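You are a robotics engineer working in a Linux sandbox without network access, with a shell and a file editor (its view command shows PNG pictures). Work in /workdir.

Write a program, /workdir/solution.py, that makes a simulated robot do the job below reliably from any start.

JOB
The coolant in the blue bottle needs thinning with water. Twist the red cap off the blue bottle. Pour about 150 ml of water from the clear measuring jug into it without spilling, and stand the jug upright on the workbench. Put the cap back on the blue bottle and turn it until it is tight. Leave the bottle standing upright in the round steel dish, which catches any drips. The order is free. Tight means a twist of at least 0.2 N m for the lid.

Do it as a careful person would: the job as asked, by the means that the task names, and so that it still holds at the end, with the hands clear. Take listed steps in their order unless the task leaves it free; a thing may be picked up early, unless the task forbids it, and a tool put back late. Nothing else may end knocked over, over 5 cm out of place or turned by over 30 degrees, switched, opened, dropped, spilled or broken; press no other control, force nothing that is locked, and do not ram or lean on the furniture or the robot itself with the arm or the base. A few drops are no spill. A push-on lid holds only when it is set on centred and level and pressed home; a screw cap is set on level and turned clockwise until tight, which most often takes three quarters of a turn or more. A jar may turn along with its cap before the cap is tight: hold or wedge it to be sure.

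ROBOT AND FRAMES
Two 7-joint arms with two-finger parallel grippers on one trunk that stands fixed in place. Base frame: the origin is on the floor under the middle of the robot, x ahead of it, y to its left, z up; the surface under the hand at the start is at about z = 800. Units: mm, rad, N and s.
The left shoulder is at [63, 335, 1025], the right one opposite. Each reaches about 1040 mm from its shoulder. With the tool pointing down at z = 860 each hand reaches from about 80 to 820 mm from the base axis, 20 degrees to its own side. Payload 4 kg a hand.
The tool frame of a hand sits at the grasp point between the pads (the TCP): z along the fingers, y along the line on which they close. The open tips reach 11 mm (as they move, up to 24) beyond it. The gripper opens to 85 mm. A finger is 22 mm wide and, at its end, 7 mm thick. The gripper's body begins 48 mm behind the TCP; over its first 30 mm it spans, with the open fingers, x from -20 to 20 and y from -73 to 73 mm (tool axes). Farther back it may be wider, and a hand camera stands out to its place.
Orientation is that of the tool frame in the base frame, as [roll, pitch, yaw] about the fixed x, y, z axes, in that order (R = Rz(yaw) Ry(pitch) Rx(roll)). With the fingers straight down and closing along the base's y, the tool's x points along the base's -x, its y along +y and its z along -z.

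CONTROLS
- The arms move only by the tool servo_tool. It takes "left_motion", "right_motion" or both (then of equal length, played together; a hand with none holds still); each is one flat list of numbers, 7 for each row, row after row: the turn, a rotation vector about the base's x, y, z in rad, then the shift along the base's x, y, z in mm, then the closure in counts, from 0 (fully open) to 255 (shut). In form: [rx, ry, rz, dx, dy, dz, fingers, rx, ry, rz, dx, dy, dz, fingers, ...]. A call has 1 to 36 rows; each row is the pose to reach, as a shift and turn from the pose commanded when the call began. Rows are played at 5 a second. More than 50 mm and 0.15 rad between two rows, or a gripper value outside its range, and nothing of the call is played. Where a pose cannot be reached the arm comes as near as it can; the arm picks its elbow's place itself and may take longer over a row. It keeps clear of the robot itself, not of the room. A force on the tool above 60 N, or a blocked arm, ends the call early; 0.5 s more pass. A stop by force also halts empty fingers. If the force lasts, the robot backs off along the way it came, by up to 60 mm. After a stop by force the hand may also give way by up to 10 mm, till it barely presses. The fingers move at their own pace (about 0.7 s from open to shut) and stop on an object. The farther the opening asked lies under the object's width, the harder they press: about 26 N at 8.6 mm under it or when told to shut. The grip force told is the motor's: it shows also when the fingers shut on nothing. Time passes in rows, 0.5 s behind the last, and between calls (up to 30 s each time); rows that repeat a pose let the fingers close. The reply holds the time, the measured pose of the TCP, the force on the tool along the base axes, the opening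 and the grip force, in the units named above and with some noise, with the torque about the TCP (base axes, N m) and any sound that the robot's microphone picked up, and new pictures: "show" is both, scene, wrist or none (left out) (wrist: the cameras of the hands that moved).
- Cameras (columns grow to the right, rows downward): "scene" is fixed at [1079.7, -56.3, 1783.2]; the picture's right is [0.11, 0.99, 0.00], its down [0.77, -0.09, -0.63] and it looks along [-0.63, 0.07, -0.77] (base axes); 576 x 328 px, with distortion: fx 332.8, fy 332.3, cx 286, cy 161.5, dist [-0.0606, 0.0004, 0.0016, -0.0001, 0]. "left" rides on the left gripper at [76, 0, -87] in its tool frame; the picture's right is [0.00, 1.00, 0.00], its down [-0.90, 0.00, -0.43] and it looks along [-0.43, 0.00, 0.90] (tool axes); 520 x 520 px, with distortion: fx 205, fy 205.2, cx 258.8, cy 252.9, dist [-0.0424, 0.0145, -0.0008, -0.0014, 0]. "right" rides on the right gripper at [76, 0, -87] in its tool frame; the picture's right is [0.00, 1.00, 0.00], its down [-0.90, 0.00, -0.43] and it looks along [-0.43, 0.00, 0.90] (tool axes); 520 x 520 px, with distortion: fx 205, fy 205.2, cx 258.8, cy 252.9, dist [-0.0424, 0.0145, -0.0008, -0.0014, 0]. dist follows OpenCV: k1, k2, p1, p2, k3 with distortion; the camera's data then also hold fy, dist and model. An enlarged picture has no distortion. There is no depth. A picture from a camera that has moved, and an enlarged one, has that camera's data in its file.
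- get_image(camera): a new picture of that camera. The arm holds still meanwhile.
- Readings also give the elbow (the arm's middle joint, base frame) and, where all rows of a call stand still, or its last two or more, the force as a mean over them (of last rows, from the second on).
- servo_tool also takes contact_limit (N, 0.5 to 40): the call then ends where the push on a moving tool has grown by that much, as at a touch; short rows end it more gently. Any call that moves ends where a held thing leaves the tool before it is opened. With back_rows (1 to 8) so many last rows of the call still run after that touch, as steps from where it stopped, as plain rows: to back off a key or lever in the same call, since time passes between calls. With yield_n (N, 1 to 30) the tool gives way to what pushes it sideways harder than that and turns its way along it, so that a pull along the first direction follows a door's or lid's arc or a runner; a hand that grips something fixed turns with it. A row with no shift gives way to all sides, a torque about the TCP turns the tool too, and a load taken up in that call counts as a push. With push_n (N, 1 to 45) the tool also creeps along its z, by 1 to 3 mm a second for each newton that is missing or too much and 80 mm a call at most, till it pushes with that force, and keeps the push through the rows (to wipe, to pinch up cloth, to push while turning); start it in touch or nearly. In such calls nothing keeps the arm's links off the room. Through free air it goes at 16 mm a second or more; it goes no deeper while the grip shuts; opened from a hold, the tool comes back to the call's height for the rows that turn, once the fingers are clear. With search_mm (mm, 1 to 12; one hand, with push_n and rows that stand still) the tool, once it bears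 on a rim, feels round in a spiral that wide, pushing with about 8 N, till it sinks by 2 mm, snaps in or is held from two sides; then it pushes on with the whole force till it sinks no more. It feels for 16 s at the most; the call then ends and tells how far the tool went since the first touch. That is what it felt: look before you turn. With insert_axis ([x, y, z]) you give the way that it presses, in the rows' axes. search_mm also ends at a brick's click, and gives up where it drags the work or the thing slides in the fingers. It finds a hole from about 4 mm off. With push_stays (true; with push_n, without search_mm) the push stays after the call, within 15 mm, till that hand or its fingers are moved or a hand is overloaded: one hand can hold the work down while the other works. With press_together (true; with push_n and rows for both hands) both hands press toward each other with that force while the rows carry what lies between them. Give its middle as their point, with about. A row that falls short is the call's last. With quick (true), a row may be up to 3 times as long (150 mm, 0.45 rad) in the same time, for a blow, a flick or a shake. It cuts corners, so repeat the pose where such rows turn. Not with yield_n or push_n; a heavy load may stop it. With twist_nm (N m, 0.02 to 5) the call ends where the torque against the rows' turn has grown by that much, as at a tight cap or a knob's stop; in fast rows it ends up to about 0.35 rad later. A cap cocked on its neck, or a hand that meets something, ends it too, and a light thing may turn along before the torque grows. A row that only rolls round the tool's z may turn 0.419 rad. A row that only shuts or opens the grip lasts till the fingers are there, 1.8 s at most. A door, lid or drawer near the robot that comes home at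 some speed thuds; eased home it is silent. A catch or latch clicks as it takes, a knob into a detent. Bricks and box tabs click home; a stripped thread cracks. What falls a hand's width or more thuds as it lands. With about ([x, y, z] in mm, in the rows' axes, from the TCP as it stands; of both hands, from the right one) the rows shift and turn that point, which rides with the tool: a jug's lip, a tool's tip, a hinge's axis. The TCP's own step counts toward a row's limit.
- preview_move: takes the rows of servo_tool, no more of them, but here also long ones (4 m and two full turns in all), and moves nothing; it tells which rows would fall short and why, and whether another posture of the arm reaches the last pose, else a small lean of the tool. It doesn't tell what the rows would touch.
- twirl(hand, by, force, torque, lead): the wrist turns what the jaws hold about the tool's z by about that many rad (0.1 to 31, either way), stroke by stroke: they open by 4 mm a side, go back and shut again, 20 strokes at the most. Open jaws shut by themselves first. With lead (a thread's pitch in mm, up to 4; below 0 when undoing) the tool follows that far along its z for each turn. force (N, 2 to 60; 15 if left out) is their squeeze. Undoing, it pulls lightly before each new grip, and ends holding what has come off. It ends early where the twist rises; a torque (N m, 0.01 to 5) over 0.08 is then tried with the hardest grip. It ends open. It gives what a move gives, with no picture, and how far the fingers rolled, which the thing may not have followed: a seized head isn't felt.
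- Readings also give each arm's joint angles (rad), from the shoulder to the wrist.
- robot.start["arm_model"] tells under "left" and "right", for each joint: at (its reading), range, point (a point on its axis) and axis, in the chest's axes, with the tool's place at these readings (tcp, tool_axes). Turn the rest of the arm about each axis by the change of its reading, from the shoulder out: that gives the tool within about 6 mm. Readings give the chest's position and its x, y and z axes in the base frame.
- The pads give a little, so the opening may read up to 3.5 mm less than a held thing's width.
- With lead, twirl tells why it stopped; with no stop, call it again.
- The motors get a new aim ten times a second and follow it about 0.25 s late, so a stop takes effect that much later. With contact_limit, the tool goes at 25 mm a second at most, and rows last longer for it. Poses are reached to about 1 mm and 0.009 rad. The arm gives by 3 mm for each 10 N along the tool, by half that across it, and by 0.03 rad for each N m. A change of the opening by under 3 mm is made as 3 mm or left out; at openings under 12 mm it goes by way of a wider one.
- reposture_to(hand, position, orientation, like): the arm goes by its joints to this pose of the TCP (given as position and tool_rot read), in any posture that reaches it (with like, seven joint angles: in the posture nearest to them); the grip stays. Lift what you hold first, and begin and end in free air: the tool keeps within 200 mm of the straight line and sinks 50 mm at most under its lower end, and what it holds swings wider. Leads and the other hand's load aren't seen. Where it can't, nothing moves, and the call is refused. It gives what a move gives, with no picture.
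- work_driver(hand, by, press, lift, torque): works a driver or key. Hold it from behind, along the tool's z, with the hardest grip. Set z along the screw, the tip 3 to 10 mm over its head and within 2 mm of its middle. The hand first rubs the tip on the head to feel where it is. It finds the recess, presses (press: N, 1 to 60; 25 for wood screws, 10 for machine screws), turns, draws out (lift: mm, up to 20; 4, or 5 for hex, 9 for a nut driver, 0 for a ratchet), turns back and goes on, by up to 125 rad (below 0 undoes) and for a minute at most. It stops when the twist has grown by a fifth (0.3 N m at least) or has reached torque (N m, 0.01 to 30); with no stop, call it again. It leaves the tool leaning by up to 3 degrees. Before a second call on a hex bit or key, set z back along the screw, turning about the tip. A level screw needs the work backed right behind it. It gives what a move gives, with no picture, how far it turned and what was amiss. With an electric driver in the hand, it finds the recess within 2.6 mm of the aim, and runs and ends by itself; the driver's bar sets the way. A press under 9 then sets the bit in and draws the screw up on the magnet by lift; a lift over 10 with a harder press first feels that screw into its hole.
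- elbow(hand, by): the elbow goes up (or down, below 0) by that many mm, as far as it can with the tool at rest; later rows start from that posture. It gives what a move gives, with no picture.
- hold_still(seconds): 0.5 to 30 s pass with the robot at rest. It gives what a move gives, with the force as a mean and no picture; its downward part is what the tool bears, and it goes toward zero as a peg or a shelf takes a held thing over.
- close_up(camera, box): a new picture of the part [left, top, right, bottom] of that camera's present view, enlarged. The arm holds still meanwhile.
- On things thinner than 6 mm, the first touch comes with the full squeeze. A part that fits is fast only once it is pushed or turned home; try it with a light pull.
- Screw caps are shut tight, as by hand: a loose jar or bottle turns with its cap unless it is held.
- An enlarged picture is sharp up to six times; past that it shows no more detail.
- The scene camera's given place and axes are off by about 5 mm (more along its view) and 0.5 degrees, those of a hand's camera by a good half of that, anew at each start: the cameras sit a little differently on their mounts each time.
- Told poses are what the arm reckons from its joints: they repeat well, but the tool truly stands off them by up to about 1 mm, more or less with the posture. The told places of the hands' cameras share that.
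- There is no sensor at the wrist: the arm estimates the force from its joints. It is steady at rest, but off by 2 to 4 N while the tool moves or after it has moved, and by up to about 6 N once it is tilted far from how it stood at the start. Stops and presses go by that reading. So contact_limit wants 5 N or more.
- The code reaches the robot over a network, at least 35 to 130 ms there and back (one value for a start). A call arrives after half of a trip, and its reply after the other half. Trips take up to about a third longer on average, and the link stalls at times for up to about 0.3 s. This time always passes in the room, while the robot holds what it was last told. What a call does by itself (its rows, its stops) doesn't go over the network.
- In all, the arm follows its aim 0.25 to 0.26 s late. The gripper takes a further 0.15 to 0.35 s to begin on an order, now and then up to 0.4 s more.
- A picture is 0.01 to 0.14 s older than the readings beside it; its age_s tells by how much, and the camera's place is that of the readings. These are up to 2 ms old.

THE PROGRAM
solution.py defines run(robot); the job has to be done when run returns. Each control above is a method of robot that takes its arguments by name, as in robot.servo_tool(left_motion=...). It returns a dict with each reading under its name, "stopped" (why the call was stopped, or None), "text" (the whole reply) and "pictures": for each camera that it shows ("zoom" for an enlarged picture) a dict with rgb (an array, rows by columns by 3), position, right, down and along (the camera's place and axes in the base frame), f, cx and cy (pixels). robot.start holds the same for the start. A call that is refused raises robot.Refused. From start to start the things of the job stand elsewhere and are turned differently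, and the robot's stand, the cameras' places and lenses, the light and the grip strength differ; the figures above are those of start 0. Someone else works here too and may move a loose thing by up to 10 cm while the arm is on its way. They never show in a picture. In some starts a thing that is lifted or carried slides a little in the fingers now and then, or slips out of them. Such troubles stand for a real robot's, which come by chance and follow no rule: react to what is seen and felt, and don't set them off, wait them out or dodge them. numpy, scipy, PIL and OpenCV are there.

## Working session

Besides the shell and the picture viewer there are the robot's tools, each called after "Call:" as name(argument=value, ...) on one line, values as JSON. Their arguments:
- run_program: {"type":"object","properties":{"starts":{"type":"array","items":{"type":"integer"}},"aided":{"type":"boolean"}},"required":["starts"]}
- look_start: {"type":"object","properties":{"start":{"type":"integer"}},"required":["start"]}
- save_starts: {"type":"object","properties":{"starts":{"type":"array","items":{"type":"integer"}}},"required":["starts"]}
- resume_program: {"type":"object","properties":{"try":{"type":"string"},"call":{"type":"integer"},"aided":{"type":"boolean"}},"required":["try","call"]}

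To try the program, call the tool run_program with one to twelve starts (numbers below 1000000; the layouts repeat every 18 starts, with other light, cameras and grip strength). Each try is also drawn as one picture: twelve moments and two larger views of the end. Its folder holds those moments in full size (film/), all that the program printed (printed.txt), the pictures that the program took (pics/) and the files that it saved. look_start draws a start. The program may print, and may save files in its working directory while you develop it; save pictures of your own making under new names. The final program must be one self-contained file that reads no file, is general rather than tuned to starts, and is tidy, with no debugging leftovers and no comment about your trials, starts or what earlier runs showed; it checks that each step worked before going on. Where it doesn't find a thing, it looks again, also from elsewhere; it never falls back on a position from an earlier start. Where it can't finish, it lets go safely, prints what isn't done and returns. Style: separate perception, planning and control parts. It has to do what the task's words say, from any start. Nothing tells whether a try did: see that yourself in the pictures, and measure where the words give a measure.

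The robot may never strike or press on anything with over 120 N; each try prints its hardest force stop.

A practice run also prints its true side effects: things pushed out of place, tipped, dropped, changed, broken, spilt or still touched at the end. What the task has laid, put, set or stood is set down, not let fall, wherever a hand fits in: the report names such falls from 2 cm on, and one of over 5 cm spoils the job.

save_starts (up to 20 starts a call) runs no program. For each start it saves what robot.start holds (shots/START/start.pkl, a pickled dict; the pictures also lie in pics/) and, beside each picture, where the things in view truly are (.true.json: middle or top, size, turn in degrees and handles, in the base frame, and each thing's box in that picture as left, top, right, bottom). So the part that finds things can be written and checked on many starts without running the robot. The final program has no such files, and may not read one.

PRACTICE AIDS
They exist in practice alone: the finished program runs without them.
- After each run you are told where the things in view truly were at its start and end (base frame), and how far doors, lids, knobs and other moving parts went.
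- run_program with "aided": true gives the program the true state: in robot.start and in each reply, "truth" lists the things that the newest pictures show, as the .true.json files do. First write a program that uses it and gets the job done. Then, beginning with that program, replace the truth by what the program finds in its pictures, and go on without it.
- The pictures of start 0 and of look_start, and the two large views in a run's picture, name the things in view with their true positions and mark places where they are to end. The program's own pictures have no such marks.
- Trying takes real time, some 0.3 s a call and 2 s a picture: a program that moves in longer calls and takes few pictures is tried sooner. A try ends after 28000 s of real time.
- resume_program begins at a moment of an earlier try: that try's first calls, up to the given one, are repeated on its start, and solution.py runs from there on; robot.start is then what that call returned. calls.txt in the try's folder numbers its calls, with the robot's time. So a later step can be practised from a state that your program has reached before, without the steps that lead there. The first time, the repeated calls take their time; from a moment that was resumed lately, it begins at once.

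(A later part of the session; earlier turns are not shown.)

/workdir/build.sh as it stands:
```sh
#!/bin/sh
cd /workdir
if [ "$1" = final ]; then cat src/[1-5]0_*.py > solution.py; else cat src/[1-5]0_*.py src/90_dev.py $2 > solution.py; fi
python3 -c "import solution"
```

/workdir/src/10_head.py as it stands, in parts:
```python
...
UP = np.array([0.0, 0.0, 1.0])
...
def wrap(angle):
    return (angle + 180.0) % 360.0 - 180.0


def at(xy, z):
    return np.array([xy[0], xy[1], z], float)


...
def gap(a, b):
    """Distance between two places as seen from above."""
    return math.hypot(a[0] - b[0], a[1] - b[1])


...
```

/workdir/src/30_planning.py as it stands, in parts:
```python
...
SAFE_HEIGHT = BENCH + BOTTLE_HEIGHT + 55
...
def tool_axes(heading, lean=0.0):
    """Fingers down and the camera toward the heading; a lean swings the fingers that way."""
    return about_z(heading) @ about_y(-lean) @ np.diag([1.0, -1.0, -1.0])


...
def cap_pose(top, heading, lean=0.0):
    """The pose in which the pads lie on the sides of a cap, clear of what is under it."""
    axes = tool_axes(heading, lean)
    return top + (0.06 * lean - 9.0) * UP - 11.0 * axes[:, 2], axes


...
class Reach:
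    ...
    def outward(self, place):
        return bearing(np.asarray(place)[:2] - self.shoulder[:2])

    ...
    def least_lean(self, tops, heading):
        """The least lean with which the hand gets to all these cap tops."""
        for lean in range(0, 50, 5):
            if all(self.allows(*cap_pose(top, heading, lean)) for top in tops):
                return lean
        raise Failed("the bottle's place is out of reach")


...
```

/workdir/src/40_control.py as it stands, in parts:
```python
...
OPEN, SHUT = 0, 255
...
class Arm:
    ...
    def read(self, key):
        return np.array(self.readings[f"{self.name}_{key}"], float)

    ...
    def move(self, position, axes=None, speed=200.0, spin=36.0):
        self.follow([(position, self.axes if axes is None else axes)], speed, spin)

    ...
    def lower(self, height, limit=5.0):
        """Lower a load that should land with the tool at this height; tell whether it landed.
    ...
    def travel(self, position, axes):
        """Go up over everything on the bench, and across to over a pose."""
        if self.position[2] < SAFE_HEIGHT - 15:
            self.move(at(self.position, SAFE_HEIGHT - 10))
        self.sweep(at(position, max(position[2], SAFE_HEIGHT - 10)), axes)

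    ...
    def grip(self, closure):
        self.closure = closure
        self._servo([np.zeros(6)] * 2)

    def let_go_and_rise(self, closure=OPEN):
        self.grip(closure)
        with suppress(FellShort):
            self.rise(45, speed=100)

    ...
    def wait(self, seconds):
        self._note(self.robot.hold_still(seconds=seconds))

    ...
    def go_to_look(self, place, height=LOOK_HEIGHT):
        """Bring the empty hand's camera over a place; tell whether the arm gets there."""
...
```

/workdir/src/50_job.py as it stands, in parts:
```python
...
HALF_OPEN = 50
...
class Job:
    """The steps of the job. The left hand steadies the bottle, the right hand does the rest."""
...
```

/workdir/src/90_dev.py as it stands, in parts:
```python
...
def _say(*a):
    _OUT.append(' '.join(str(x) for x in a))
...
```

```bash
cd /workdir && sed -n 1,300p src/50_job.py
```

```text
# ----------------------------------------------------------------------------------------------
# The job, step by step
# ----------------------------------------------------------------------------------------------

SIDE_POSTURE = (-0.6, 1.3, -1.0, 1.6, -0.3, 1.3, 1.9)
CAP_GRIP, JUG_GRIP, SIDE_GRIP = 39.4, 48.8, 57.0
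HALF_OPEN = 50
TRIES = 5


class Lookout:
    """Finds the things with one hand's camera and keeps their last known places."""

    def __init__(self, arm, first_views):
        self.arm, self.first_views = arm, first_views
        self.grid = Grid(arm.reach.shoulder[:2] + [500, 150], 450, 4.0)
        self.bottle = self.jug = self.dish = self.cap = None

    def overviews(self):
        """Wide views of the bench: from where the hand is, then from other places."""
        yield self.arm.look()
        for ahead, aside in [(420, 100), (420, -80), (420, 330), (650, 150), (650, -50)]:
            if self.arm.go_to_look(self.arm.reach.shoulder[:2] + [ahead, aside], LOOK_HEIGHT + 80):
                yield self.arm.look()

    def search(self, name, last_seen, guess, inspect):
        """Inspect the place where a thing was last seen, then the places that wide views suggest."""
        def places():
            if last_seen is None:
                yield from (place for view in self.first_views for place in guess(view))
            else:
                yield last_seen
            yield from (place for view in self.overviews() for place in guess(view))

        for place in places():
            found = inspect(place) if self.arm.go_to_look(place) else None
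            if found is not None:
                return found
        raise Failed(f"the {name} was not found standing on the bench")

    def within(self, places, distance):
        return [place for place in places if 230 < gap(place, self.arm.reach.shoulder) < distance]

    def floor_at(self, place):
        in_dish = self.dish is not None and gap(place, self.dish) < DISH_RADIUS / 2
        return BENCH + DISH_FLOOR if in_dish else BENCH

    def locate_bottle(self):
        def guess(view):
            return [bottle.place for bottle in [find_bottle(view)] if bottle]

        def inspect(place):
            return find_bottle(self.arm.look_closely(at(place, BENCH + SHOULDER_HEIGHT), 110), self.floor_at(place))

        self.bottle = self.search("bottle", self.bottle and self.bottle.place, guess, inspect)
        return self.bottle

    def locate_jug(self):
        def guess(view):
            return self.within(likely_jugs(view, self.grid), 700)[:2]

        def inspect(place):
            return find_jug(self.arm.look_closely(at(place, BENCH + JUG_HEIGHT), 135), place, 55)

        self.jug = self.search("jug", self.jug and self.jug.place, guess, inspect)
        return self.jug

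    def locate_dish(self):
        def guess(view):
            return self.within(likely_dishes(view, self.grid), 900)

        self.dish = self.search("dish", self.dish, guess, self.sight_dish)
        return self.dish

    def locate_loose_cap(self):
        def guess(view):
            return self.within([top[:2] for top, _ in find_caps(view, BENCH + CAP_HEIGHT)], 700)

        def inspect(place):
            sighting = self.sight_cap(at(place, BENCH + CAP_HEIGHT), 70)
            return sighting and sighting.top[:2]

        self.cap = self.search("cap", self.cap, guess, inspect)
        return self.cap

    def sight_cap(self, top, radius=45):
        """The cap, if it stands about there."""
        view = self.arm.look_closely(top - CAP_HEIGHT / 2 * UP, radius)
        return next((Sighting(found, contour, view) for found, contour in find_caps(view, top[2])), None)

    def confirm_cap(self, top, slack=12):
        """Where the cap's top is now; None if it has left that place."""
        sighting = self.sight_cap(top)
        return sighting.top if sighting and gap(sighting.top, top) < slack else None

    def confirm_jug(self):
        place = self.jug.place
        jug = find_jug(self.arm.look_closely(at(place, BENCH + 110), 125), place, 25, [self.jug.yaw])
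        return jug is not None and gap(jug.place, place) < 7

    def sight_dish(self, place):
        return find_dish(self.arm.look_closely(at(place, BENCH + DISH_HEIGHT), 140), place, 50)

    def confirm_dish(self):
        """Whether what shows of the dish's rim beside the held bottle is still in its place."""
        place, share = fit_dish(self.arm.look_closely(at(self.dish, BENCH + DISH_HEIGHT), 140), self.dish)
        return share > 0.15 and gap(place, self.dish) < 7

    def calibrate_camera(self):
        """Look at the cap from several sides to learn how the camera sits; tell whether that worked."""
        arm, top = self.arm, self.bottle.top
        outward = arm.reach.outward(top)
        sightings = [self.sight_cap(top)]
        arm.go_to_look(top, LOOK_HEIGHT + 130)
        sightings.append(self.sight_cap(top))
        for roll, aside, height in [(90, 0, 45), (0, 70, 50), (-90, 0, 45)]:
            arm.travel(top + height * UP + aside * toward(outward - 110), tool_axes(outward + roll))
            sightings.append(self.sight_cap(top))
        if all(sightings):
            place, misfit = calibrate(arm.mount, sightings)
            if misfit < 0.5:
                self.bottle.place = place
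                return True
        arm.mount.error = np.zeros(6)
        return False


class Pourer:
    """The right hand's work with the jug, watched by the left hand's camera."""

    def __init__(self, left, right, lookout):
        self.left, self.right, self.lookout = left, right, lookout
        self.hold = self.site = self.bare_gauge = self.bare_mouth = None

    def add(self, dose):
        """Pour till the water in the jug has fallen by about the dose; tell by how much."""
        self.site = site = PourSite(self.lookout.bottle.place)
        self.right.go_to_look(site.mouth)
        self.bare_gauge = self.left.look_closely(*site.gauge_frame)
        self.bare_mouth = self.left.look_closely(*site.mouth_frame)
        full, tipped, most_slide = None, None, 8.0
        for _ in range(2 * TRIES):
            try:
                if self.hold is None:
                    self.take()
                    self.present()
                volume = self.gauge()
                full = full or volume
                if volume and full - volume > 0.9 * dose:
                    return full - volume
                if volume and self.hold.slide < most_slide:
                    tilt = next_tilt(volume, full - dose, tipped)
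                    tipped = tilt if self.pour(volume, tilt, most_slide) else None
                else:
                    most_slide += 3
                    self.put_back()
            except Interrupted:
                self.put_back()
        raise Failed("the jug would not stay in the grip, or the water would not run")

    def take(self):
        right, hold = self.right, JugHold.planned()
        for _ in range(TRIES):
            jug = self.lookout.locate_jug()
            position, axes = hold.standing(jug.place, jug.yaw)
            right.closure = HALF_OPEN
            right.fly(at(position, SAFE_HEIGHT + 30), axes, most_twist=0.8)
            right.move(position + 105 * UP, axes, speed=120)
            if not self.lookout.confirm_jug():
                continue
            right.move(position + 55 * UP, axes, speed=120)
            if not right.feel(position, axes, limit=6.0):
                right.grip(SHUT)
                if right.holds(JUG_GRIP):
                    self.hold = hold
                    return
            right.let_go_and_rise(HALF_OPEN)
        raise Failed("the jug could not be gripped")

    def carry(self, place, yaw, lift=JUG_CARRY, speed=80):
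        self.right.move(*self.hold.standing(place, yaw, lift), speed=speed, spin=15)

    def turn(self, yaw):
        """Turn the jug about its own axis at the gauging place."""
        right, hold, place = self.right, self.hold, self.site.gauge
        poses = right.reach.sweep(right.pose, hold.standing(place, yaw, JUG_CARRY), right.read("joint angles")[6])
        offset = swing_and_heading(hold.axes)[1]
        right.follow([hold.standing(place, swing_and_heading(axes)[1] - offset, JUG_CARRY) for _, axes in poses],
                     speed=100, spin=30)

    def present(self):
        """Lift the jug and bring it before the left hand's camera, its spout toward the bottle."""
        jug = self.lookout.jug
        width = self.right.read("opening")
        self.carry(jug.place, jug.yaw, speed=30)
        if not self.right.holds(width, slack=1.4):
            raise Interrupted("the jug has slid far down")
        self.carry(self.site.gauge, jug.yaw)
        self.turn(POUR_YAW)

    def put_back(self):
        """Stand the jug, if it is still held, where it was taken from, and free the hand."""
        right, jug = self.right, self.lookout.jug
        try:
            if self.hold and right.holds(JUG_GRIP):
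                origin, axes = self.hold.jug_pose(right.pose)
                jug.yaw = easy_yaw(jug, right.reach)
                if gap(origin, jug.place) > 10 or abs(wrap(bearing(axes[:, 0]) - jug.yaw)) > 5:
                    self.carry(self.site.gauge, bearing(axes[:, 0]), speed=60)
                    self.turn(jug.yaw)
                    self.carry(jug.place, jug.yaw)
                right.lower(self.hold.standing(jug.place, jug.yaw)[0][2], limit=6.0)
        except Interrupted:
            if right.holds(JUG_GRIP):
                right.lower(BENCH + self.hold.position[2], limit=6.0)
        self.hold = None
        right.let_go_and_rise(HALF_OPEN)

    def measure_hold(self, frame, background):
        """See how the jug lies in the fingers. Gives the view and its change; None if it is not seen."""
        view = self.left.look_closely(*frame)
        change = view.change_since(background)
        motion = find_held_jug(view, change, *self.hold.jug_pose(self.right.pose), self.hold.position)
        if motion is None:
            return None
        self.hold = self.hold.after(motion)
        return view, change

    def gauge(self):
        """Read the water at the camera's eye level; None if there is no clear reading."""
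        lift = JUG_SHOW
        for attempt in range(TRIES):
            self.carry(self.site.gauge, POUR_YAW, lift, speed=50)
            self.right.wait(2.0)
            seen = self.measure_hold(self.site.gauge_frame, self.bare_gauge)
            origin, axes = self.hold.jug_pose(self.right.pose)
            level = seen and water_level(*seen, origin, axes)
            if not level:
                lift = JUG_SHOW + 6 * (attempt + 1) * (-1) ** attempt
                continue
            lift = min(seen[0].origin[2] + 4 - level - BENCH, JUG_SHOW + 22)
            if abs(origin[2] - BENCH - lift) < 4 + 1.5 * attempt and tilt_of(axes) < 1.0 + 0.4 * attempt:
                return volume_at_level(level)
        return None

    def pour(self, volume, end, most_slide):
        """Bring the jug to the mouth, tip it to a tilt and take it back; tell whether it stayed steady."""
        right, site = self.right, self.site
        ready, onset = tilt_that_keeps(volume, -9.0), tilt_that_keeps(volume, 1.0)
        right.follow(site.way_in(self.hold, ready), speed=50, spin=12)
        steady = False
        if self.measure_hold(site.mouth_frame, self.bare_mouth) and self.hold.slide < most_slide:
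            with suppress(Interrupted):
                steady = self.let_run(ready, onset, end)
            tilt = tilt_of(self.hold.jug_pose(right.pose)[1])
            right.follow(site.tipping(self.hold, tilt, tilt - 10), speed=40, spin=10)
            right.wait(1.0)
        right.follow(site.way_in(self.hold, ready)[::-1], speed=60, spin=12)
        return steady

    def let_run(self, ready, onset, end):
        """Tip slowly and wait for the water, as long as the jug does not slide in the fingers."""
        right, width = self.right, self.right.read("opening")
        stages = [partial(right.follow, self.site.tipping(self.hold, ready + 1, onset), speed=15, spin=3),
                  partial(right.follow, self.site.tipping(self.hold, onset, end), speed=15, spin=1.8),
                  *[partial(right.wait, 2.0)] * 4]
        for stage in stages:
            stage()
            if not right.holds(width, slack=0.6):
                return False
        return True


class Job:
    """The steps of the job. The left hand steadies the bottle, the right hand does the rest."""

    def __init__(self, robot):
        readings = dict(robot.start)
        self.left, self.right = Arm(robot, readings, "left"), Arm(robot, readings, "right")
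        self.lookout = Lookout(self.right, [self.right.first_view, self.left.first_view])
        self.pourer = Pourer(self.left, self.right, self.lookout)
        self.bench = None

    @property
    def bottle(self):
        return self.lookout.bottle

    # Moving the bottle by its cap

    def take_cap(self, top, heading, lean=0.0):
        """Close the right hand on a cap. Gives the top at which it was taken, or None."""
        right = self.right
        right.travel(*cap_pose(top + 45 * UP, heading, lean))
        right.move(*cap_pose(top + 45 * UP, heading, lean), speed=120)
        top = self.lookout.confirm_cap(top)
        if top is None:
            return None
        right.move(*cap_pose(top + 33 * UP, heading, lean))
        if not right.feel(*cap_pose(top, heading, lean)):
            right.grip(SHUT)
```

```bash
cd /workdir && sed -n 300,570p src/50_job.py; cat src/90_dev.py
```

```text
            right.grip(SHUT)
            if right.holds(CAP_GRIP):
                return top
        right.let_go_and_rise(HALF_OPEN)
        return None

    def take_bottle(self, heading, lean=0.0):
        top = self.take_cap(self.bottle.top, heading, lean)
        if top is not None:
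            self.bottle.place = top[:2]
        return top is not None

    def carry_bottle(self, route, lift, heading, lean):
        """Bring the held bottle to a height over the bench, then along a route."""
        right, z = self.right, BENCH + BOTTLE_HEIGHT + lift
        right.move(at(right.position, cap_pose(z * UP, heading, lean)[0][2]), speed=30)
        for place in route:
            right.move(*cap_pose(at(place, z), heading, lean), speed=80)
            self.bottle.place = place

    def set_down(self, top, lean):
        """Lower the held bottle till its top is at about this height, and let go."""
        if self.right.holds(CAP_GRIP):
            self.right.lower(cap_pose(top * UP, 0, lean)[0][2])
        self.right.let_go_and_rise()

    # Steadying the bottle

    def bring_bottle(self):
        """Stand the bottle between the arms, its narrow side toward the left hand."""
        right, reach, lookout = self.right, self.right.reach, self.lookout
        lookout.locate_jug()
        lookout.locate_bottle()
        views = [right.look()]
        right.go_to_look(handy_place(self.left.reach, reach), LOOK_HEIGHT + 60)
        bench = BenchMap(views + [right.look()], self.bottle)
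        spot = choose_work_spot(bench, lookout.jug, self.left.reach, reach)
        for _ in range(2 * TRIES):
            bottle = lookout.locate_bottle()
            turn = wrap(2 * (SIDE_HEADING - bottle.yaw)) / 2
            if gap(bottle.place, spot) < 15 and abs(turn) < 5:
                self.bench = BenchMap([right.look()], bottle)
                return
            heading = reach.outward(bottle.place) - turn / 3
            lean = reach.least_lean([at(bottle.place, SAFE_HEIGHT), at(spot, SAFE_HEIGHT)], heading)
            if self.take_bottle(heading, lean):
                with suppress(Interrupted):
                    self.carry_bottle(choose_route(bottle.place, spot, bench, lookout.jug), BOTTLE_CARRY, heading, lean)
                    right.sweep(*cap_pose(bottle.top + BOTTLE_CARRY * UP, heading + turn, lean), spin=30)
                self.set_down(bottle.top[2], lean)
        raise Failed("the bottle could not be brought to the work spot")

    def grasp_side(self):
        """Close the left hand on the bottle's flat faces; tell whether it holds them."""
        left, bottle = self.left, self.bottle
        position, axes = side_pose(bottle, 130)
        left.reposture(position + 170 * UP, axes, SIDE_POSTURE)
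        for back in (130, 60):
            if self.lookout.confirm_cap(bottle.top, 6) is None:
                return False
            left.move(*side_pose(bottle, back), speed=120)
            left.keep_elbow_up()
        if self.lookout.confirm_cap(bottle.top, 6) is None or left.feel(*side_pose(bottle)):
            return False
        left.grip(SHUT)
        top = self.lookout.confirm_cap(bottle.top, 8)
        if top is None or not left.holds(SIDE_GRIP):
            return False
        bottle.place = top[:2]
        return all(self.align_left_camera() for _ in range(2))

    def align_left_camera(self):
        """Make the left camera see the cap where the right one does."""
        view = self.left.look_closely(self.bottle.top + 5 * UP, 40)
        seen = find_cap_from_side(view, self.bottle.top, seated=True)
        if seen:
            self.left.mount.error[:3] -= seen[0] @ view.given_axes
        return seen is not None

    def withdraw_left(self):
        left = self.left
        left.grip(OPEN)
        if left.position[2] < SAFE_HEIGHT - 50:
            left.move(left.position - 110 * left.axes[:, 2], speed=80)
            left.move(left.position - 20 * left.axes[:, 2] + 170 * UP)

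    def steady_bottle(self):
        self.left.travel(self.left.reach.shoulder + [340, 0, 180], tool_axes(0))
        for _ in range(TRIES):
            self.bring_bottle()
            with suppress(Interrupted):
                if self.lookout.calibrate_camera() and self.grasp_side():
                    return
            self.withdraw_left()
        raise Failed("the left hand did not get hold of the bottle")

    # The cap

    def cap_on_neck(self):
        """How far the cap on the bottle is off its tight seat, and its lean; None without a cap."""
        top = self.bottle.top
        return find_cap_from_side(self.left.look_closely(top + 5 * UP, 40), top, seated=True)

    def uncap(self):
        right = self.right
        for _ in range(TRIES):
            if self.take_cap(self.bottle.top, right.reach.outward(self.bottle.place)) is not None:
                right.twirl(by=-12.0, force=26.0, lead=-3.0)
                if right.holds(CAP_GRIP) and not right.feel(right.position + 25 * UP, limit=10.0):
                    self.park_cap()
                else:
                    right.let_go_and_rise()
            if self.cap_on_neck() is None:
                return
        raise Failed("the cap did not come off")

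    def park_cap(self):
        """Lay the held cap on the bench; where it lands too high, choose another place."""
        right, lookout = self.right, self.lookout
        for _ in range(3):
            lookout.cap, heading = choose_cap_spot(self.bench, self.bottle, lookout.jug, right.reach)
            position, axes = cap_pose(at(lookout.cap, BENCH + CAP_HEIGHT), heading)
            with suppress(Interrupted):
                right.travel(position, axes)
            if not right.holds(CAP_GRIP) or not right.lower(position[2]) or right.position[2] < position[2] + 7:
                break
            self.bench.rule_out(lookout.cap)
        right.let_go_and_rise(HALF_OPEN)

    def fetch_cap(self):
        right, lookout = self.right, self.lookout
        right.closure = HALF_OPEN
        for _ in range(TRIES):
            place = lookout.locate_loose_cap()
            heading = choose_cap_heading(place, self.bottle, lookout.jug, right.reach)
            if self.take_cap(at(place, BENCH + CAP_HEIGHT), heading) is not None:
                with suppress(Interrupted):
                    right.rise(40, speed=30)
                if right.holds(CAP_GRIP):
                    return
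                right.let_go_and_rise(HALF_OPEN)
        raise Failed("the cap could not be picked up")

    def seat_cap(self, heading):
        """Set the held cap on the neck, centred and level; tell whether it rests there."""
        right, top = self.right, self.bottle.top
        hover = top + 30 * UP
        right.travel(*cap_pose(hover, heading))
        right.move(*cap_pose(hover, heading), speed=60)
        seen = find_cap_from_side(self.left.look_closely(top + 8 * UP, 42), hover, seated=False)
        if seen is None:
            return False
        position, axes = cap_seating_pose(right.pose, hover + seen[0], seen[1], top)
        right.move(position + 22 * UP, axes, speed=30)
        right.feel(position - 4 * UP, axes, speed=12, limit=6.0)
        if right.position[2] > position[2] + 7:
            right.feel_round()
        if right.position[2] > position[2] + 7:
            return False
        right.grip(HALF_OPEN)
        right.move(*cap_pose(top + 2 * UP, heading), speed=30)
        return True

    def tighten_cap(self):
        """Screw the cap down; tell whether it came tight and sits as low and level as at first."""
        right = self.right
        tight = any("torque" in right.twirl(by=14.0, force=20.0, lead=3.0, torque=0.5) for _ in range(2))
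        right.let_go_and_rise()
        seen = self.cap_on_neck()
        return tight and seen is not None and seen[0][2] < 1.5 and np.linalg.norm(seen[1]) < math.radians(3)

    def recap(self):
        for _ in range(TRIES):
            self.fetch_cap()
            with suppress(Interrupted):
                if self.seat_cap(SIDE_HEADING + 90) and self.tighten_cap():
                    return
            if self.right.holds(CAP_GRIP):
                self.park_cap()
            else:
                self.right.let_go_and_rise()
                self.uncap()
        raise Failed("the cap did not come tight")

    # The water

    def pour_water(self):
        print(f"Poured about {self.pourer.add(DOSE):.0f} ml.")

    def stand_jug(self):
        self.pourer.put_back()
        self.lookout.locate_jug()

    # The dish

    def in_dish(self):
        """Look from above whether the bottle stands upright in the middle of the dish."""
        dish = self.lookout.locate_dish()
        return self.lookout.confirm_cap(at(dish, BENCH + DISH_FLOOR + BOTTLE_HEIGHT), 9) is not None

    def carry_to_dish(self, bench, heading, lean):
        """Carry the held bottle to just over the dish, or back to where it stood if the dish has gone."""
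        lookout, start = self.lookout, self.bottle.place
        route = choose_approach(start, lookout.dish, bench, lookout.jug)
        self.carry_bottle(route, BOTTLE_CARRY if route else OVER_DISH, heading, lean)
        dish = lookout.sight_dish(lookout.dish) if route else lookout.dish
        if dish is not None:
            lookout.dish = dish
            self.carry_bottle([dish], OVER_DISH, heading, lean)
            if not route or lookout.confirm_dish():
                return
        self.carry_bottle(route[::-1] + [start], OVER_DISH, heading, lean)

    def stand_in_dish(self):
        reach, lookout = self.right.reach, self.lookout
        self.withdraw_left()
        for _ in range(2 * TRIES):
            dish = lookout.locate_dish()
            bench = BenchMap([self.right.look()], self.bottle)
            bottle = lookout.locate_bottle()
            heading = reach.outward(dish)
            lean = reach.least_lean([at(place, SAFE_HEIGHT + 20) for place in (dish, bottle.place)], heading)
            if self.take_bottle(heading, lean):
                with suppress(Interrupted):
                    self.carry_to_dish(bench, heading, lean)
                self.set_down(lookout.floor_at(bottle.place) + BOTTLE_HEIGHT, lean)
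                if self.in_dish():
                    return
        raise Failed("the bottle does not stand in the middle of the dish")

    # The whole

    def steps(self):
        return [("steady the bottle", self.steady_bottle),
                ("take the cap off", self.uncap),
                ("pour the water in", self.pour_water),
                ("stand the jug on the bench", self.stand_jug),
                ("screw the cap on tight", self.recap),
                ("stand the bottle in the dish", self.stand_in_dish)]

    def free_right_hand(self):
        right = self.right
        if self.pourer.hold:
            self.pourer.put_back()
        elif right.closure == SHUT:
            while right.holds(CAP_GRIP) and right.position[2] > BENCH + CAP_HEIGHT:
                if right.lower(max(right.position[2] - 25, BENCH + CAP_HEIGHT)):
                    break
            right.let_go_and_rise(HALF_OPEN)


def run(robot):
    job = Job(robot)
    steps = job.steps()
    for index, (_, step) in enumerate(steps):
        try:
            step()
        except (Failed, robot.Refused) as trouble:
            for let_go in (job.free_right_hand, job.withdraw_left):
                with suppress(Failed, robot.Refused):
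                    let_go()
            print(f"Stopped, as {trouble}. Not done: {'; '.join(name for name, _ in steps[index:])}.")
            return
    print("The job is done.")


# ---- development overlay ----
import pickle, inspect as _inspect, traceback as _tb, time as _time
_LOG = []; _T = {}; _OUT = []; _S = {}
def _say(*a):
    _OUT.append(' '.join(str(x) for x in a))
def _truth(reply):
    for t in reply.get('truth') or []:
        if t['name'] == 'lid' and t['centre'][0] > 1000: continue
        _T[t['name']] = t
def _caller():
    names = [f.function for f in _inspect.stack()[2:11] if f.function not in ('wrapped', 'places', '<genexpr>', '<listcomp>', 'do', 'run', '_run', 'search', '_servo', '_play', '<module>', '_run_code', '_run_module_as_main', 'follow', 'call')]
    return '<'.join(names[:3])
def _brief(n):
    t = _T.get(n)
    return None if t is None else (t['centre'], t.get('yaw'), t.get('tilt'))
def _watch(s, o):
    if not o.get('right_position'): return
    p = np.array(o['right_position']); A = Rotation.from_euler('xyz', o['right_tool_rot']).as_matrix()
    for t in o.get('truth') or []:
        n = t['name']
        if n not in ('lid', 'measuring jug', 'coolant bottle', 'steel parts dish') or t['centre'][0] > 1000: continue
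        c = np.array(t['centre']); rel = (c - p) @ A
        held = o['right_gripper_force'] > 5 and o['right_opening'] > 30 and ((n == 'measuring jug') == (o['right_opening'] > 44)) and np.linalg.norm(rel) < dict(lid=30).get(n, 135) and n != 'steel parts dish'
        old = _S.get(n)
        if old and held and old[0]:
            if np.linalg.norm(rel - old[2]) > 3.5: _say(f'  SLIDE [{s.n} t{s.t:.0f}]', n, (rel - old[2]).round(1), t.get('tilt'), o['right_opening'], _caller())
            else: rel = old[2]
        elif old and not held and not old[0] and np.linalg.norm(c - old[1]) > 10:
            _say(f'  MOVED [{s.n} t{s.t:.0f}]', n, old[1], c, t.get('tilt'), 'hand', p, _caller())
        _S[n] = held, c, rel
class _Spy:
    def __init__(s, robot): s.r = robot; s.start = robot.start; s.Refused = robot.Refused; s.n = 0; s.t = 0; _truth(robot.start); _watch(s, robot.start)
    def __getattr__(s, k):
        f = getattr(s.r, k)
        def call(**kw):
            o = f(**kw); s.n += 1; _truth(o); s.t = o.get('time') or s.t
            ex = [l[:230] for l in o['text'].split('\n') if not l.startswith(('left_', 'right_', 'chest', 'time', 'truth', 'stopped', 'stops so', 'hardest')) and 'joints allow' not in l]
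            if k in ('get_image', 'close_up'): ex = []
            if o.get('stopped') or ex:
                why = (o.get('stopped') or '')
                _say(f'  [{s.n} t{s.t:.0f}]', k, _caller(), '|', 'touch' if 'as much as was asked' in why else why[:110], ex or '', 'R', o.get('right_position'), o.get('right_opening'))
            for h in ('left', 'right'):
                if o.get(h + '_elbow') and o[h + '_elbow'][2] < 990: _say('  LOW ELBOW', h, o[h + '_elbow'], _caller())
            _watch(s, o)
            return o
        return call
def _wrap_look(name):
    old = getattr(Arm, name)
    def wrapped(self, *a):
        v = old(self, *a)
        _LOG.append(dict(tag=_caller(), arm=self.name, kind=name, pic=v.picture, args=a, mount=self.mount.error.copy(), truth=dict(_T), n=self.robot.n,
                         readings={k: x for k, x in self.readings.items() if k.startswith(('left_', 'right_'))}))
        return v
    setattr(Arm, name, wrapped)
_wrap_look('look'); _wrap_look('look_closely')
def _jug_true():
    J = _T['measuring jug']; yaw = J['yaw'] + 180
    return np.array(J['centre'][:2]) + 14 * toward(yaw)[:2], yaw
def _wrap_step(cls, name):
    old = getattr(cls, name)
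    def wrapped(self, *a, **k):
        r = old(self, *a, **k); info = ''; shown = r
        K = self if cls is Lookout else self.lookout; R = K.arm
        if name.startswith('locate') or r is None: shown = ''
        if name == 'measure_hold':
            shown = r is not None; o, X = self.hold.jug_pose(R.pose)
            info = f"hold {(self.hold.position - JugHold.planned().position).round(1)} pitch {np.degrees(turn_between(self.hold.axes, JugHold.planned().axes))[1]:.1f} w{R.read('opening')} tilt {np.degrees(np.arccos(min(1, X[2, 2]))):.1f} z {o[2] - 800:.0f}"
            if 'measuring jug' in _T: info += f" err {((o + X @ [-14, 0, 72.5] - _T['measuring jug']['centre']) @ X).round(1)} T{_T['measuring jug']['tilt']}"
        if name == 'cap_on_neck' and r: shown = f"{r[0].round(1)} {np.degrees(np.linalg.norm(r[1])):.1f}"
        if 'coolant bottle' in _T:
            if name in ('locate_bottle', 'calibrate_camera', 'take_bottle', 'grasp_side'):
                B = _T['coolant bottle']; info = f"err {(K.bottle.place - B['centre'][:2]).round(1)} {wrap(2 * (K.bottle.yaw - B['yaw'])) / 2:.1f} {_brief('coolant bottle')}"
            if name in ('locate_jug',):
                c, yaw = _jug_true(); info = f"err {(K.jug.place - c).round(1)} {wrap(K.jug.yaw - yaw):.1f} s{K.jug.score:.2f} {_brief('measuring jug')}"
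            if name == 'locate_dish': info = f"err {(K.dish - _T['steel parts dish']['centre'][:2]).round(1)}"
            if name == 'locate_loose_cap': info = f"err {(K.cap - _T['lid']['centre'][:2]).round(1)} {_brief('lid')}"
            if name in ('recap', 'seat_cap', 'in_dish'): info = f"{_brief('lid')} {_brief('coolant bottle')}"
        if name == 'grasp_side': info += f" {self.left.read('opening')} Lmount {self.left.mount.error[:3].round(1)}"
        _say(f'[{R.robot.n} t{R.robot.t:.0f}]', name, np.round(shown, 1) if isinstance(shown, float) else shown, info)
        return r
    setattr(cls, name, wrapped)
for _n in ('locate_bottle locate_jug locate_dish locate_loose_cap take_bottle calibrate_camera grasp_side uncap park_cap cap_on_neck seat_cap tighten_cap '
           'fetch_cap recap confirm_jug confirm_dish take measure_hold gauge pour put_back add in_dish').split():
    for _c in (Job, Lookout, Pourer):
        if hasattr(_c, _n): _wrap_step(_c, _n)
_side0 = find_cap_from_side
def find_cap_from_side(view, top, seated):
    r = _side0(view, top, seated)
    if not seated: _say('  hover cap', r and (r[0].round(1), np.degrees(r[1]).round(1)), 'true', 'lid' in _T and ((_T['lid']['centre'] + 11 * UP - top).round(1), _T['lid']['tilt']))
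    return r
_run = run
def run(robot):
    t0 = _time.process_time()
    try:
        _run(_Spy(robot))
    except Exception:
        _say(_tb.format_exc()); print(_tb.format_exc()[-300:])
    finally:
        _say('cpu', round(_time.process_time() - t0, 1))
        open('log.txt', 'w').write('\n'.join(_OUT) + '\n')
        pickle.dump(_LOG, open('views.pkl', 'wb'))
```

```bash
cd /workdir && cat > dev/exp16.py <<'EOF'

SETS = [(18, 80), (24, 30), (18, 30), (12, 30), (24, 80)]
def _run(robot):
    job = Job(robot); R = job.right; K = job.lookout
    job.left.travel(job.left.reach.shoulder + [340, 0, 180], tool_axes(0))
    rng = np.random.default_rng(int(robot.start['pictures']['right']['rgb'].sum()) % 9973)
    def true():
        B = _T['coolant bottle']; return np.array(B['centre']), B['yaw'], B['tilt']
    R.go_to_look(true()[0])
    for k in range(30):
        c, yaw, tilt = true()
        if tilt > 5: _say('RES toppled'); return
        H, v = SETS[rng.integers(len(SETS))]
        goal = np.array([470., 80.]) if c[1] < 15 else np.array([470., -50.])
        heading = R.reach.outward(c) + rng.uniform(-60, 60)
        top = at(c, 1026)
        lean = R.reach.least_lean([at(c, SAFE_HEIGHT), at(goal, SAFE_HEIGHT)], heading)
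        R.closure = HALF_OPEN
        R.travel(*cap_pose(top + 45 * UP, heading, lean)); R.move(*cap_pose(top, heading, lean), speed=100); R.grip(SHUT)
        out = ''
        try:
            R.move(*cap_pose(top + H * UP, heading, lean), speed=30)
            R.move(*cap_pose(at(goal, 1026 + H), heading, lean), speed=v)
            turn = np.clip(wrap(2 * (0 - yaw)) / 2, -30, 30)
            if abs(turn) > 15: R.move(*cap_pose(at(goal, 1026 + H), heading + turn, lean), spin=30)
        except Interrupted as e:
            out = 'OUT ' + str(e)[:30]
        c1, yaw1, t1 = true(); p = R.position; f = R.read('contact_force')[2]; w = R.read('opening')
        tilts = [t1]
        if out:
            for _ in range(2): R.wait(0.5); tilts.append(true()[2])
        else: R.lower(1028)
        R.let_go_and_rise(HALF_OPEN)
        c2, yaw2, t2 = true()
        _say('RES', H, v, out or 'held', 'clear', c1[2] - 911, 'tilts', tilts, t2, 'off', (c2 - p)[:2].round(), 'went', round(gap(p, c)), 'yaw', yaw, 'close', round(wrap(2 * (heading + 90 - yaw)) / 2), 'f', f, 'w', w, 'lean', lean)
EOF
./build.sh dev dev/exp16.py
```

```text
(no output)
```

Call:
run_program(starts=[127,129,133,136,123,141,147,148,130], aided=true)

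```text
start 127: the program ran to its end; ended at 470 s after 247 calls; force stops 0; side effects: none; picture: runs/033_start127/film.png
truly, at the start (base frame, mm): coolant bottle middle [576.0, 27.0, 911.0], turned 130.0 degrees; measuring jug middle [542.0, -211.0, 872.0], turned 159.0 degrees; workbench top [833.0, 226.0, 800.0], turned -90.0 degrees; steel parts dish middle [775.0, -220.0, 821.0], turned -90.0 degrees; lid middle [576.0, 27.0, 1015.0], turned 130.0 degrees
truly, at the end (base frame, mm): coolant bottle middle [471.0, 81.0, 911.0], turned 179.0 degrees; measuring jug middle [542.0, -211.0, 872.0], turned 159.0 degrees; workbench top [833.0, 226.0, 800.0], turned -90.0 degrees; steel parts dish middle [775.0, -220.0, 821.0], turned -90.0 degrees; lid middle [471.0, 81.0, 1015.0], turned 179.0 degrees; extension bar middle [702.0, 0.0, 807.0], turned 2.0 degrees; new pump inlet nut middle [811.0, -7.0, 937.0], turned to -0.0 degrees (shut 0.0, open 360.0); spanner middle [725.0, 230.0, 804.0], turned -86.0 degrees; socket middle [819.0, 122.0, 813.0], turned -55.0 degrees; socket middle [815.0, 158.0, 813.0], turned -75.0 degrees
truly, parts that move: new pump inlet nut turns from 0 (shut) to 360 (open) degrees: -0 at the start, -0 to -0 on the way, -0 at the end

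start 129: the program ran to its end; ended at 493 s after 249 calls; force stops 0; side effects: none; picture: runs/033_start129/film.png
truly, at the start (base frame, mm): coolant bottle middle [547.0, 105.0, 911.0], turned -59.0 degrees; measuring jug middle [575.0, -285.0, 872.0], turned 124.0 degrees; workbench top [833.0, 326.0, 800.0], turned -90.0 degrees; steel parts dish middle [775.0, -120.0, 821.0], turned -90.0 degrees; lid middle [547.0, 105.0, 1015.0], turned -59.0 degrees
truly, at the end (base frame, mm): coolant bottle middle [469.0, 81.0, 911.0], turned -2.0 degrees; measuring jug middle [575.0, -285.0, 872.0], turned 124.0 degrees; workbench top [833.0, 326.0, 800.0], turned -90.0 degrees; steel parts dish middle [775.0, -120.0, 821.0], turned -90.0 degrees; lid middle [469.0, 81.0, 1015.0], turned -2.0 degrees; extension bar middle [702.0, 100.0, 807.0], turned 2.0 degrees; new pump inlet nut middle [811.0, 93.0, 937.0], turned to -0.0 degrees (shut 0.0, open 360.0); spanner middle [725.0, 330.0, 804.0], turned -86.0 degrees
truly, parts that move: new pump inlet nut turns from 0 (shut) to 360 (open) degrees: -0 at the start, -0 to -0 on the way, -0 at the end

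start 133: the program ran to its end; ended at 492 s after 248 calls; force stops 0; side effects: none; picture: runs/033_start133/film.png
truly, at the start (base frame, mm): coolant bottle middle [387.0, -112.0, 911.0], turned -40.0 degrees; measuring jug middle [416.0, -331.0, 872.0], turned -173.0 degrees; workbench top [733.0, 326.0, 800.0], turned -90.0 degrees; steel parts dish middle [675.0, -120.0, 821.0], turned -90.0 degrees; lid middle [387.0, -112.0, 1015.0], turned -40.0 degrees
truly, at the end (base frame, mm): coolant bottle middle [470.0, -50.0, 911.0], turned -7.0 degrees; measuring jug middle [416.0, -331.0, 872.0], turned -173.0 degrees; workbench top [733.0, 326.0, 800.0], turned -90.0 degrees; steel parts dish middle [675.0, -120.0, 821.0], turned -90.0 degrees; lid middle [470.0, -50.0, 1015.0], turned -7.0 degrees; new pump inlet nut middle [711.0, 93.0, 937.0], turned to -0.0 degrees (shut 0.0, open 360.0); extension bar middle [602.0, 100.0, 807.0], turned 2.0 degrees; pliers middle [623.0, -312.0, 808.0], turned -82.0 degrees; new pump middle [800.0, 100.0, 876.0], turned 110.0 degrees
truly, parts that move: new pump inlet nut turns from 0 (shut) to 360 (open) degrees: -0 at the start, -0 to -0 on the way, -0 at the end

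start 136: the program ran to its end; ended at 496 s after 248 calls; force stops 0; side effects: none; picture: runs/033_start136/film.png
truly, at the start (base frame, mm): coolant bottle middle [383.0, -97.0, 911.0], turned -73.0 degrees; measuring jug middle [447.0, -437.0, 872.0], turned -16.0 degrees; workbench top [733.0, 226.0, 800.0], turned -90.0 degrees; steel parts dish middle [675.0, -220.0, 821.0], turned -90.0 degrees; lid middle [383.0, -97.0, 1015.0], turned -73.0 degrees
truly, at the end (base frame, mm): coolant bottle middle [471.0, -51.0, 911.0], turned 0.0 degrees; measuring jug middle [447.0, -437.0, 872.0], turned -16.0 degrees; workbench top [733.0, 226.0, 800.0], turned -90.0 degrees; steel parts dish middle [675.0, -220.0, 821.0], turned -90.0 degrees; lid middle [471.0, -51.0, 1015.0], turned 0.0 degrees; new pump inlet nut middle [711.0, -7.0, 937.0], turned to -0.0 degrees (shut 0.0, open 360.0); extension bar middle [602.0, 0.0, 807.0], turned 2.0 degrees; new pump middle [800.0, 0.0, 876.0], turned 110.0 degrees; socket middle [719.0, 122.0, 813.0], turned -55.0 degrees; socket middle [715.0, 158.0, 813.0], turned -75.0 degrees; spanner middle [625.0, 230.0, 804.0], turned -86.0 degrees; socket middle [719.0, 194.0, 813.0], turned -95.0 degrees
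truly, parts that move: new pump inlet nut turns from 0 (shut) to 360 (open) degrees: -0 at the start, -0 to -0 on the way, -0 at the end

start 123: the program ran to its end; ended at 497 s after 246 calls; force stops 0; side effects: none; picture: runs/033_start123/film.png
truly, at the start (base frame, mm): coolant bottle middle [449.0, -168.0, 911.0], turned -38.0 degrees; measuring jug middle [472.0, -364.0, 872.0], turned 53.0 degrees; workbench top [733.0, 276.0, 800.0], turned -90.0 degrees; steel parts dish middle [701.0, -160.0, 821.0], turned 177.0 degrees; lid middle [449.0, -168.0, 1015.0], turned -38.0 degrees
truly, at the end (base frame, mm): coolant bottle middle [468.0, -49.0, 911.0], turned -11.0 degrees; measuring jug middle [472.0, -364.0, 872.0], turned 53.0 degrees; workbench top [733.0, 276.0, 800.0], turned -90.0 degrees; steel parts dish middle [701.0, -160.0, 821.0], turned 177.0 degrees; lid middle [468.0, -49.0, 1015.0], turned -11.0 degrees; new pump inlet nut middle [711.0, 43.0, 937.0], turned to -0.0 degrees (shut 0.0, open 360.0); extension bar middle [602.0, 50.0, 807.0], turned 2.0 degrees; new pump middle [800.0, 50.0, 876.0], turned 110.0 degrees; socket middle [719.0, 172.0, 813.0], turned -55.0 degrees; pliers middle [622.0, -362.0, 808.0], turned -82.0 degrees; socket middle [715.0, 208.0, 813.0], turned -75.0 degrees; spanner middle [625.0, 280.0, 804.0], turned -86.0 degrees
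truly, parts that move: new pump inlet nut turns from 0 (shut) to 360 (open) degrees: -0 at the start, -0 to -0 on the way, -0 at the end

start 141: the program ran to its end; ended at 455 s after 248 calls; force stops 0; side effects: none; picture: runs/033_start141/film.png
truly, at the start (base frame, mm): coolant bottle middle [449.0, -168.0, 911.0], turned -37.0 degrees; measuring jug middle [472.0, -364.0, 872.0], turned 53.0 degrees; workbench top [732.0, 277.0, 800.0], turned -90.0 degrees; steel parts dish middle [701.0, -160.0, 821.0], turned 177.0 degrees; lid middle [449.0, -168.0, 1015.0], turned -38.0 degrees
truly, at the end (base frame, mm): coolant bottle middle [469.0, -49.0, 911.0], turned -6.0 degrees; measuring jug middle [472.0, -364.0, 872.0], turned 53.0 degrees; workbench top [732.0, 277.0, 800.0], turned -90.0 degrees; steel parts dish middle [701.0, -160.0, 821.0], turned 177.0 degrees; lid middle [469.0, -49.0, 1015.0], turned -6.0 degrees; new pump inlet nut middle [711.0, 43.0, 937.0], turned to -0.0 degrees (shut 0.0, open 360.0); extension bar middle [602.0, 50.0, 807.0], turned 2.0 degrees; new pump middle [800.0, 50.0, 876.0], turned 110.0 degrees; socket middle [719.0, 172.0, 813.0], turned -55.0 degrees; pliers middle [623.0, -362.0, 808.0], turned -82.0 degrees; socket middle [715.0, 208.0, 813.0], turned -75.0 degrees; spanner middle [625.0, 280.0, 804.0], turned -86.0 degrees
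truly, parts that move: new pump inlet nut turns from 0 (shut) to 360 (open) degrees: -0 at the start, -0 to -0 on the way, -0 at the end

start 147: the program ran to its end; ended at 145 s after 70 calls; force stops 0; side effects: motor oil tipped; picture: runs/033_start147/film.png
truly, at the start (base frame, mm): coolant bottle middle [547.0, 105.0, 911.0], turned -59.0 degrees; measuring jug middle [575.0, -285.0, 872.0], turned 124.0 degrees; workbench top [833.0, 326.0, 800.0], turned -90.0 degrees; steel parts dish middle [775.0, -120.0, 821.0], turned -90.0 degrees; lid middle [547.0, 105.0, 1015.0], turned -59.0 degrees
truly, at the end (base frame, mm): coolant bottle middle [362.0, 74.0, 29.0], turned -86.0 degrees; measuring jug middle [575.0, -285.0, 872.0], turned 124.0 degrees; workbench top [833.0, 326.0, 800.0], turned -90.0 degrees; steel parts dish middle [775.0, -120.0, 821.0], turned -90.0 degrees; extension bar middle [702.0, 100.0, 807.0], turned 2.0 degrees; new pump inlet nut middle [811.0, 93.0, 937.0], turned to -0.0 degrees (shut 0.0, open 360.0); spanner middle [725.0, 330.0, 804.0], turned -86.0 degrees
truly, parts that move: new pump inlet nut turns from 0 (shut) to 360 (open) degrees: -0 at the start, -0 to -0 on the way, -0 at the end

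start 148: the program ran to its end; ended at 489 s after 247 calls; force stops 0; side effects: none; picture: runs/033_start148/film.png
truly, at the start (base frame, mm): coolant bottle middle [543.0, -156.0, 911.0], turned 24.0 degrees; measuring jug middle [567.0, -311.0, 872.0], turned -180.0 degrees; workbench top [833.0, 276.0, 800.0], turned -90.0 degrees; steel parts dish middle [807.0, -175.0, 821.0], turned -170.0 degrees; lid middle [543.0, -156.0, 1015.0], turned 24.0 degrees
truly, at the end (base frame, mm): coolant bottle middle [469.0, -52.0, 911.0], turned -2.0 degrees; measuring jug middle [567.0, -311.0, 872.0], turned -180.0 degrees; workbench top [833.0, 276.0, 800.0], turned -90.0 degrees; steel parts dish middle [807.0, -175.0, 821.0], turned -170.0 degrees; lid middle [469.0, -52.0, 1015.0], turned -2.0 degrees; extension bar middle [702.0, 50.0, 807.0], turned 2.0 degrees; new pump inlet nut middle [811.0, 43.0, 937.0], turned to -0.0 degrees (shut 0.0, open 360.0)
truly, parts that move: new pump inlet nut turns from 0 (shut) to 360 (open) degrees: -0 at the start, -0 to -0 on the way, -0 at the end

start 130: the program ran to its end; ended at 488 s after 247 calls; force stops 0; side effects: none; picture: runs/033_start130/film.png
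truly, at the start (base frame, mm): coolant bottle middle [543.0, -156.0, 911.0], turned 24.0 degrees; measuring jug middle [567.0, -311.0, 872.0], turned -180.0 degrees; workbench top [833.0, 276.0, 800.0], turned -90.0 degrees; steel parts dish middle [807.0, -175.0, 821.0], turned -170.0 degrees; lid middle [543.0, -156.0, 1015.0], turned 24.0 degrees
truly, at the end (base frame, mm): coolant bottle middle [471.0, 80.0, 911.0], turned -5.0 degrees; measuring jug middle [567.0, -311.0, 872.0], turned -180.0 degrees; workbench top [833.0, 276.0, 800.0], turned -90.0 degrees; steel parts dish middle [807.0, -175.0, 821.0], turned -170.0 degrees; lid middle [471.0, 80.0, 1015.0], turned -5.0 degrees; extension bar middle [702.0, 50.0, 807.0], turned 2.0 degrees; new pump inlet nut middle [811.0, 43.0, 937.0], turned to -0.0 degrees (shut 0.0, open 360.0); spanner middle [725.0, 280.0, 804.0], turned -86.0 degrees; socket middle [819.0, 172.0, 813.0], turned -55.0 degrees
truly, parts that move: new pump inlet nut turns from 0 (shut) to 360 (open) degrees: -0 at the start, -0 to -0 on the way, -0 at the end
```

```bash
cd /workdir && for d in runs/033_*; do echo == $d; grep -c "RES" $d/log.txt; grep -E "OUT|toppled|SLIDE|MOVED" $d/log.txt | cut -c1-260; done; tail -12 runs/033_start147/log.txt | cut -c1-300
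```

```text
== runs/033_start123
30
RES 18 30 OUT stopped in row 22 (right hand) clear 1.0 tilts [1, 0, 0] 0 off [-0.  9.] went 129 yaw -10.0 close -19 f 1.2 w 0.0 lean 0
== runs/033_start127
30
RES 24 30 OUT stopped in row 12 (right hand) clear 0.0 tilts [0, 0, 0] 0 off [ 12. -26.] went 71 yaw 160.0 close -43 f 0.1 w 0.0 lean 0
RES 18 30 OUT stopped in row 12 (right hand) clear 1.0 tilts [1, 0, 0] 0 off [-1. 14.] went 67 yaw 178.0 close -41 f 0.3 w 0.0 lean 0
== runs/033_start129
30
RES 24 80 OUT stopped in row 5 (right hand): clear 0.0 tilts [0, 0, 0] 0 off [ 6. 39.] went 58 yaw -1.0 close -6 f 0.0 w 0.0 lean 0
  SLIDE [107 t223] coolant bottle [-3.5 -7.4 15.5] 4 39.4 move
  SLIDE [107 t223] lid [-0.3 -0.8 15.5] 4 39.4 move
RES 18 30 OUT stopped in row 14 (right hand) clear 0.0 tilts [0, 0, 0] 0 off [ 1. 14.] went 76 yaw -2.0 close 10 f 1.2 w 0.0 lean 0
RES 18 80 OUT stopped in row 5 (right hand): clear 1.0 tilts [1, 0, 0] 0 off [-2. 11.] went 66 yaw -3.0 close -29 f 0.7 w 0.0 lean 0
== runs/033_start130
30
RES 24 30 OUT stopped in row 9 (right hand): clear 1.0 tilts [1, 0, 0] 0 off [ 27. -18.] went 55 yaw -4.0 close 0 f -0.5 w 0.0 lean 0
== runs/033_start133
30
  SLIDE [81 t174] coolant bottle [-0.5 -2.2 14. ] 1 39.6 move
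  SLIDE [81 t174] lid [-0.8 -0.6 14. ] 1 39.6 move
  MOVED [85 t180] lid [ 464.  -34. 1016.] [ 470.  -17. 1015.] 0 hand [ 469.5  -50.2 1087.6] move<rise<let_go_and_rise
RES 18 30 OUT stopped in row 13 (right hand) clear 1.0 tilts [1, 0, 0] 0 off [ -4. -19.] went 76 yaw 0.0 close -18 f 0.8 w 0.0 lean 0
  MOVED [151 t301] coolant bottle [469.  96. 913.] [468.  81. 911.] 0 hand [ 469.1   79.9 1052.9] grip<let_go_and_rise
  MOVED [151 t301] lid [ 470.  110. 1016.] [ 468.   82. 1015.] 0 hand [ 469.1   79.9 1052.9] grip<let_go_and_rise
RES 24 80 OUT stopped in row 9 (right hand): clear 3.0 tilts [7, 7, 7] 0 off [-1.  1.] went 131 yaw -2.0 close -24 f 0.8 w 18.5 lean 0
RES 18 80 OUT stopped in row 3 (right hand): clear 1.0 tilts [1, 0, 0] 0 off [2. 0.] went 1 yaw -3.0 close -69 f 0.3 w 0.0 lean 0
== runs/033_start136
30
RES 24 30 OUT stopped in row 5 (right hand): clear 0.0 tilts [0, 0, 0] 0 off [-2.  1.] went 0 yaw -11.0 close 13 f -1.7 w 6.8 lean 0
RES 24 80 OUT stopped in row 4 (right hand): clear 0.0 tilts [0, 0, 0] 0 off [ 2. -2.] went 0 yaw -7.0 close -17 f -2.3 w 21.6 lean 0
RES 24 30 OUT stopped in row 5 (right hand): clear 0.0 tilts [0, 0, 0] 0 off [0. 1.] went 1 yaw -9.0 close -89 f -2.7 w 6.8 lean 0
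  MOVED [147 t307] coolant bottle [467. -25. 913.] [469. -12. 911.] 0 hand [ 471.4   29.  1051.8] wait
  MOVED [147 t307] lid [ 465.  -38. 1016.] [ 469.  -12. 1015.] 0 hand [ 471.4   29.  1051.8] wait
RES 18 80 OUT stopped in row 6 (right hand): clear 2.0 tilts [7, 0, 0] 0 off [ -2. -42.] went 78 yaw -10.0 close 76 f -2.9 w 0.0 lean 0
  SLIDE [219 t443] coolant bottle [-2.1 -3.8 15.1] 2 39.2 move
  SLIDE [219 t443] lid [-1.2 -0.6 15.1] 2 39.2 move
  MOVED [223 t448] coolant bottle [442.  93. 917.] [431. 100. 911.] 0 hand [ 470.2   80.1 1089.9] move<rise<let_go_and_rise
  MOVED [223 t448] lid [ 456.   86. 1019.] [ 431.  100. 1015.] 0 hand [ 470.2   80.1 1089.9] move<rise<let_go_and_rise
== runs/033_start141
30
RES 24 30 OUT stopped in row 14 (right hand) clear 0.0 tilts [0, 0, 0] 0 off [  0. -16.] went 81 yaw -8.0 close -40 f -0.5 w 0.0 lean 0
  SLIDE [179 t326] coolant bottle [ 0.   0.1 11.5] 0 39.5 move
  SLIDE [179 t326] lid [ 1.1  0.1 11.5] 0 39.5 move
  SLIDE [180 t331] coolant bottle [20.3  1.9 -1.9] 11 39.5 move
== runs/033_start147
9
  SLIDE [58 t123] coolant bottle [ 2.5 -6.4 17. ] 4 39.5 move
  SLIDE [58 t123] lid [ 0.4 -0.2 17. ] 4 39.5 move
  MOVED [62 t128] coolant bottle [442. -31. 916.] [265. -18. 534.] 1 hand [ 469.8  -49.5 1091.9] move<rise<let_go_and_rise
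  MOVED [63 t130] coolant bottle [265. -18. 534.] [362.  74.  29.] 90 hand [ 264.1  -17.9 1072.2] sweep<travel
RES toppled
== runs/033_start148
30
RES 18 30 OUT stopped in row 22 (right hand) clear 1.0 tilts [1, 0, 0] 0 off [ 0. 10.] went 130 yaw 1.0 close -57 f 1.1 w 0.0 lean 0
  SLIDE [58 t123] coolant bottle [ 2.5 -6.4 17. ] 4 39.5 move
  SLIDE [58 t123] lid [ 0.4 -0.2 17. ] 4 39.5 move
  [59 t124] servo_tool feel<lower | touch  R [470.1, -49.3, 1046.4] 39.5
  [60 t125] servo_tool feel<lower | touch  R [470.0, -49.4, 1046.6] 39.5
  [62 t128] servo_tool move<rise<let_go_and_rise |  ['heard: thud'] R [469.8, -49.5, 1091.9] 68.4
  MOVED [62 t128] coolant bottle [442. -31. 916.] [265. -18. 534.] 1 hand [ 469.8  -49.5 1091.9] move<rise<let_go_and_rise
RES 18 80 held clear 2.0 tilts [4] 1 off [-205.   32.] went 129 yaw -1.0 close -38 f -0.9 w 39.5 lean 0
  [63 t130] servo_tool sweep<travel |  ['heard: thud, thud'] R [264.1, -17.9, 1072.2] 68.4
  MOVED [63 t130] coolant bottle [265. -18. 534.] [362.  74.  29.] 90 hand [ 264.1  -17.9 1072.2] sweep<travel
RES 18 80 held clear -882.0 tilts [90] 90 off [-108.   -5.] went 227 yaw 1.0 close 1 f 1.3 w 0.0 lean 0
RES toppled
cpu 0.6
```

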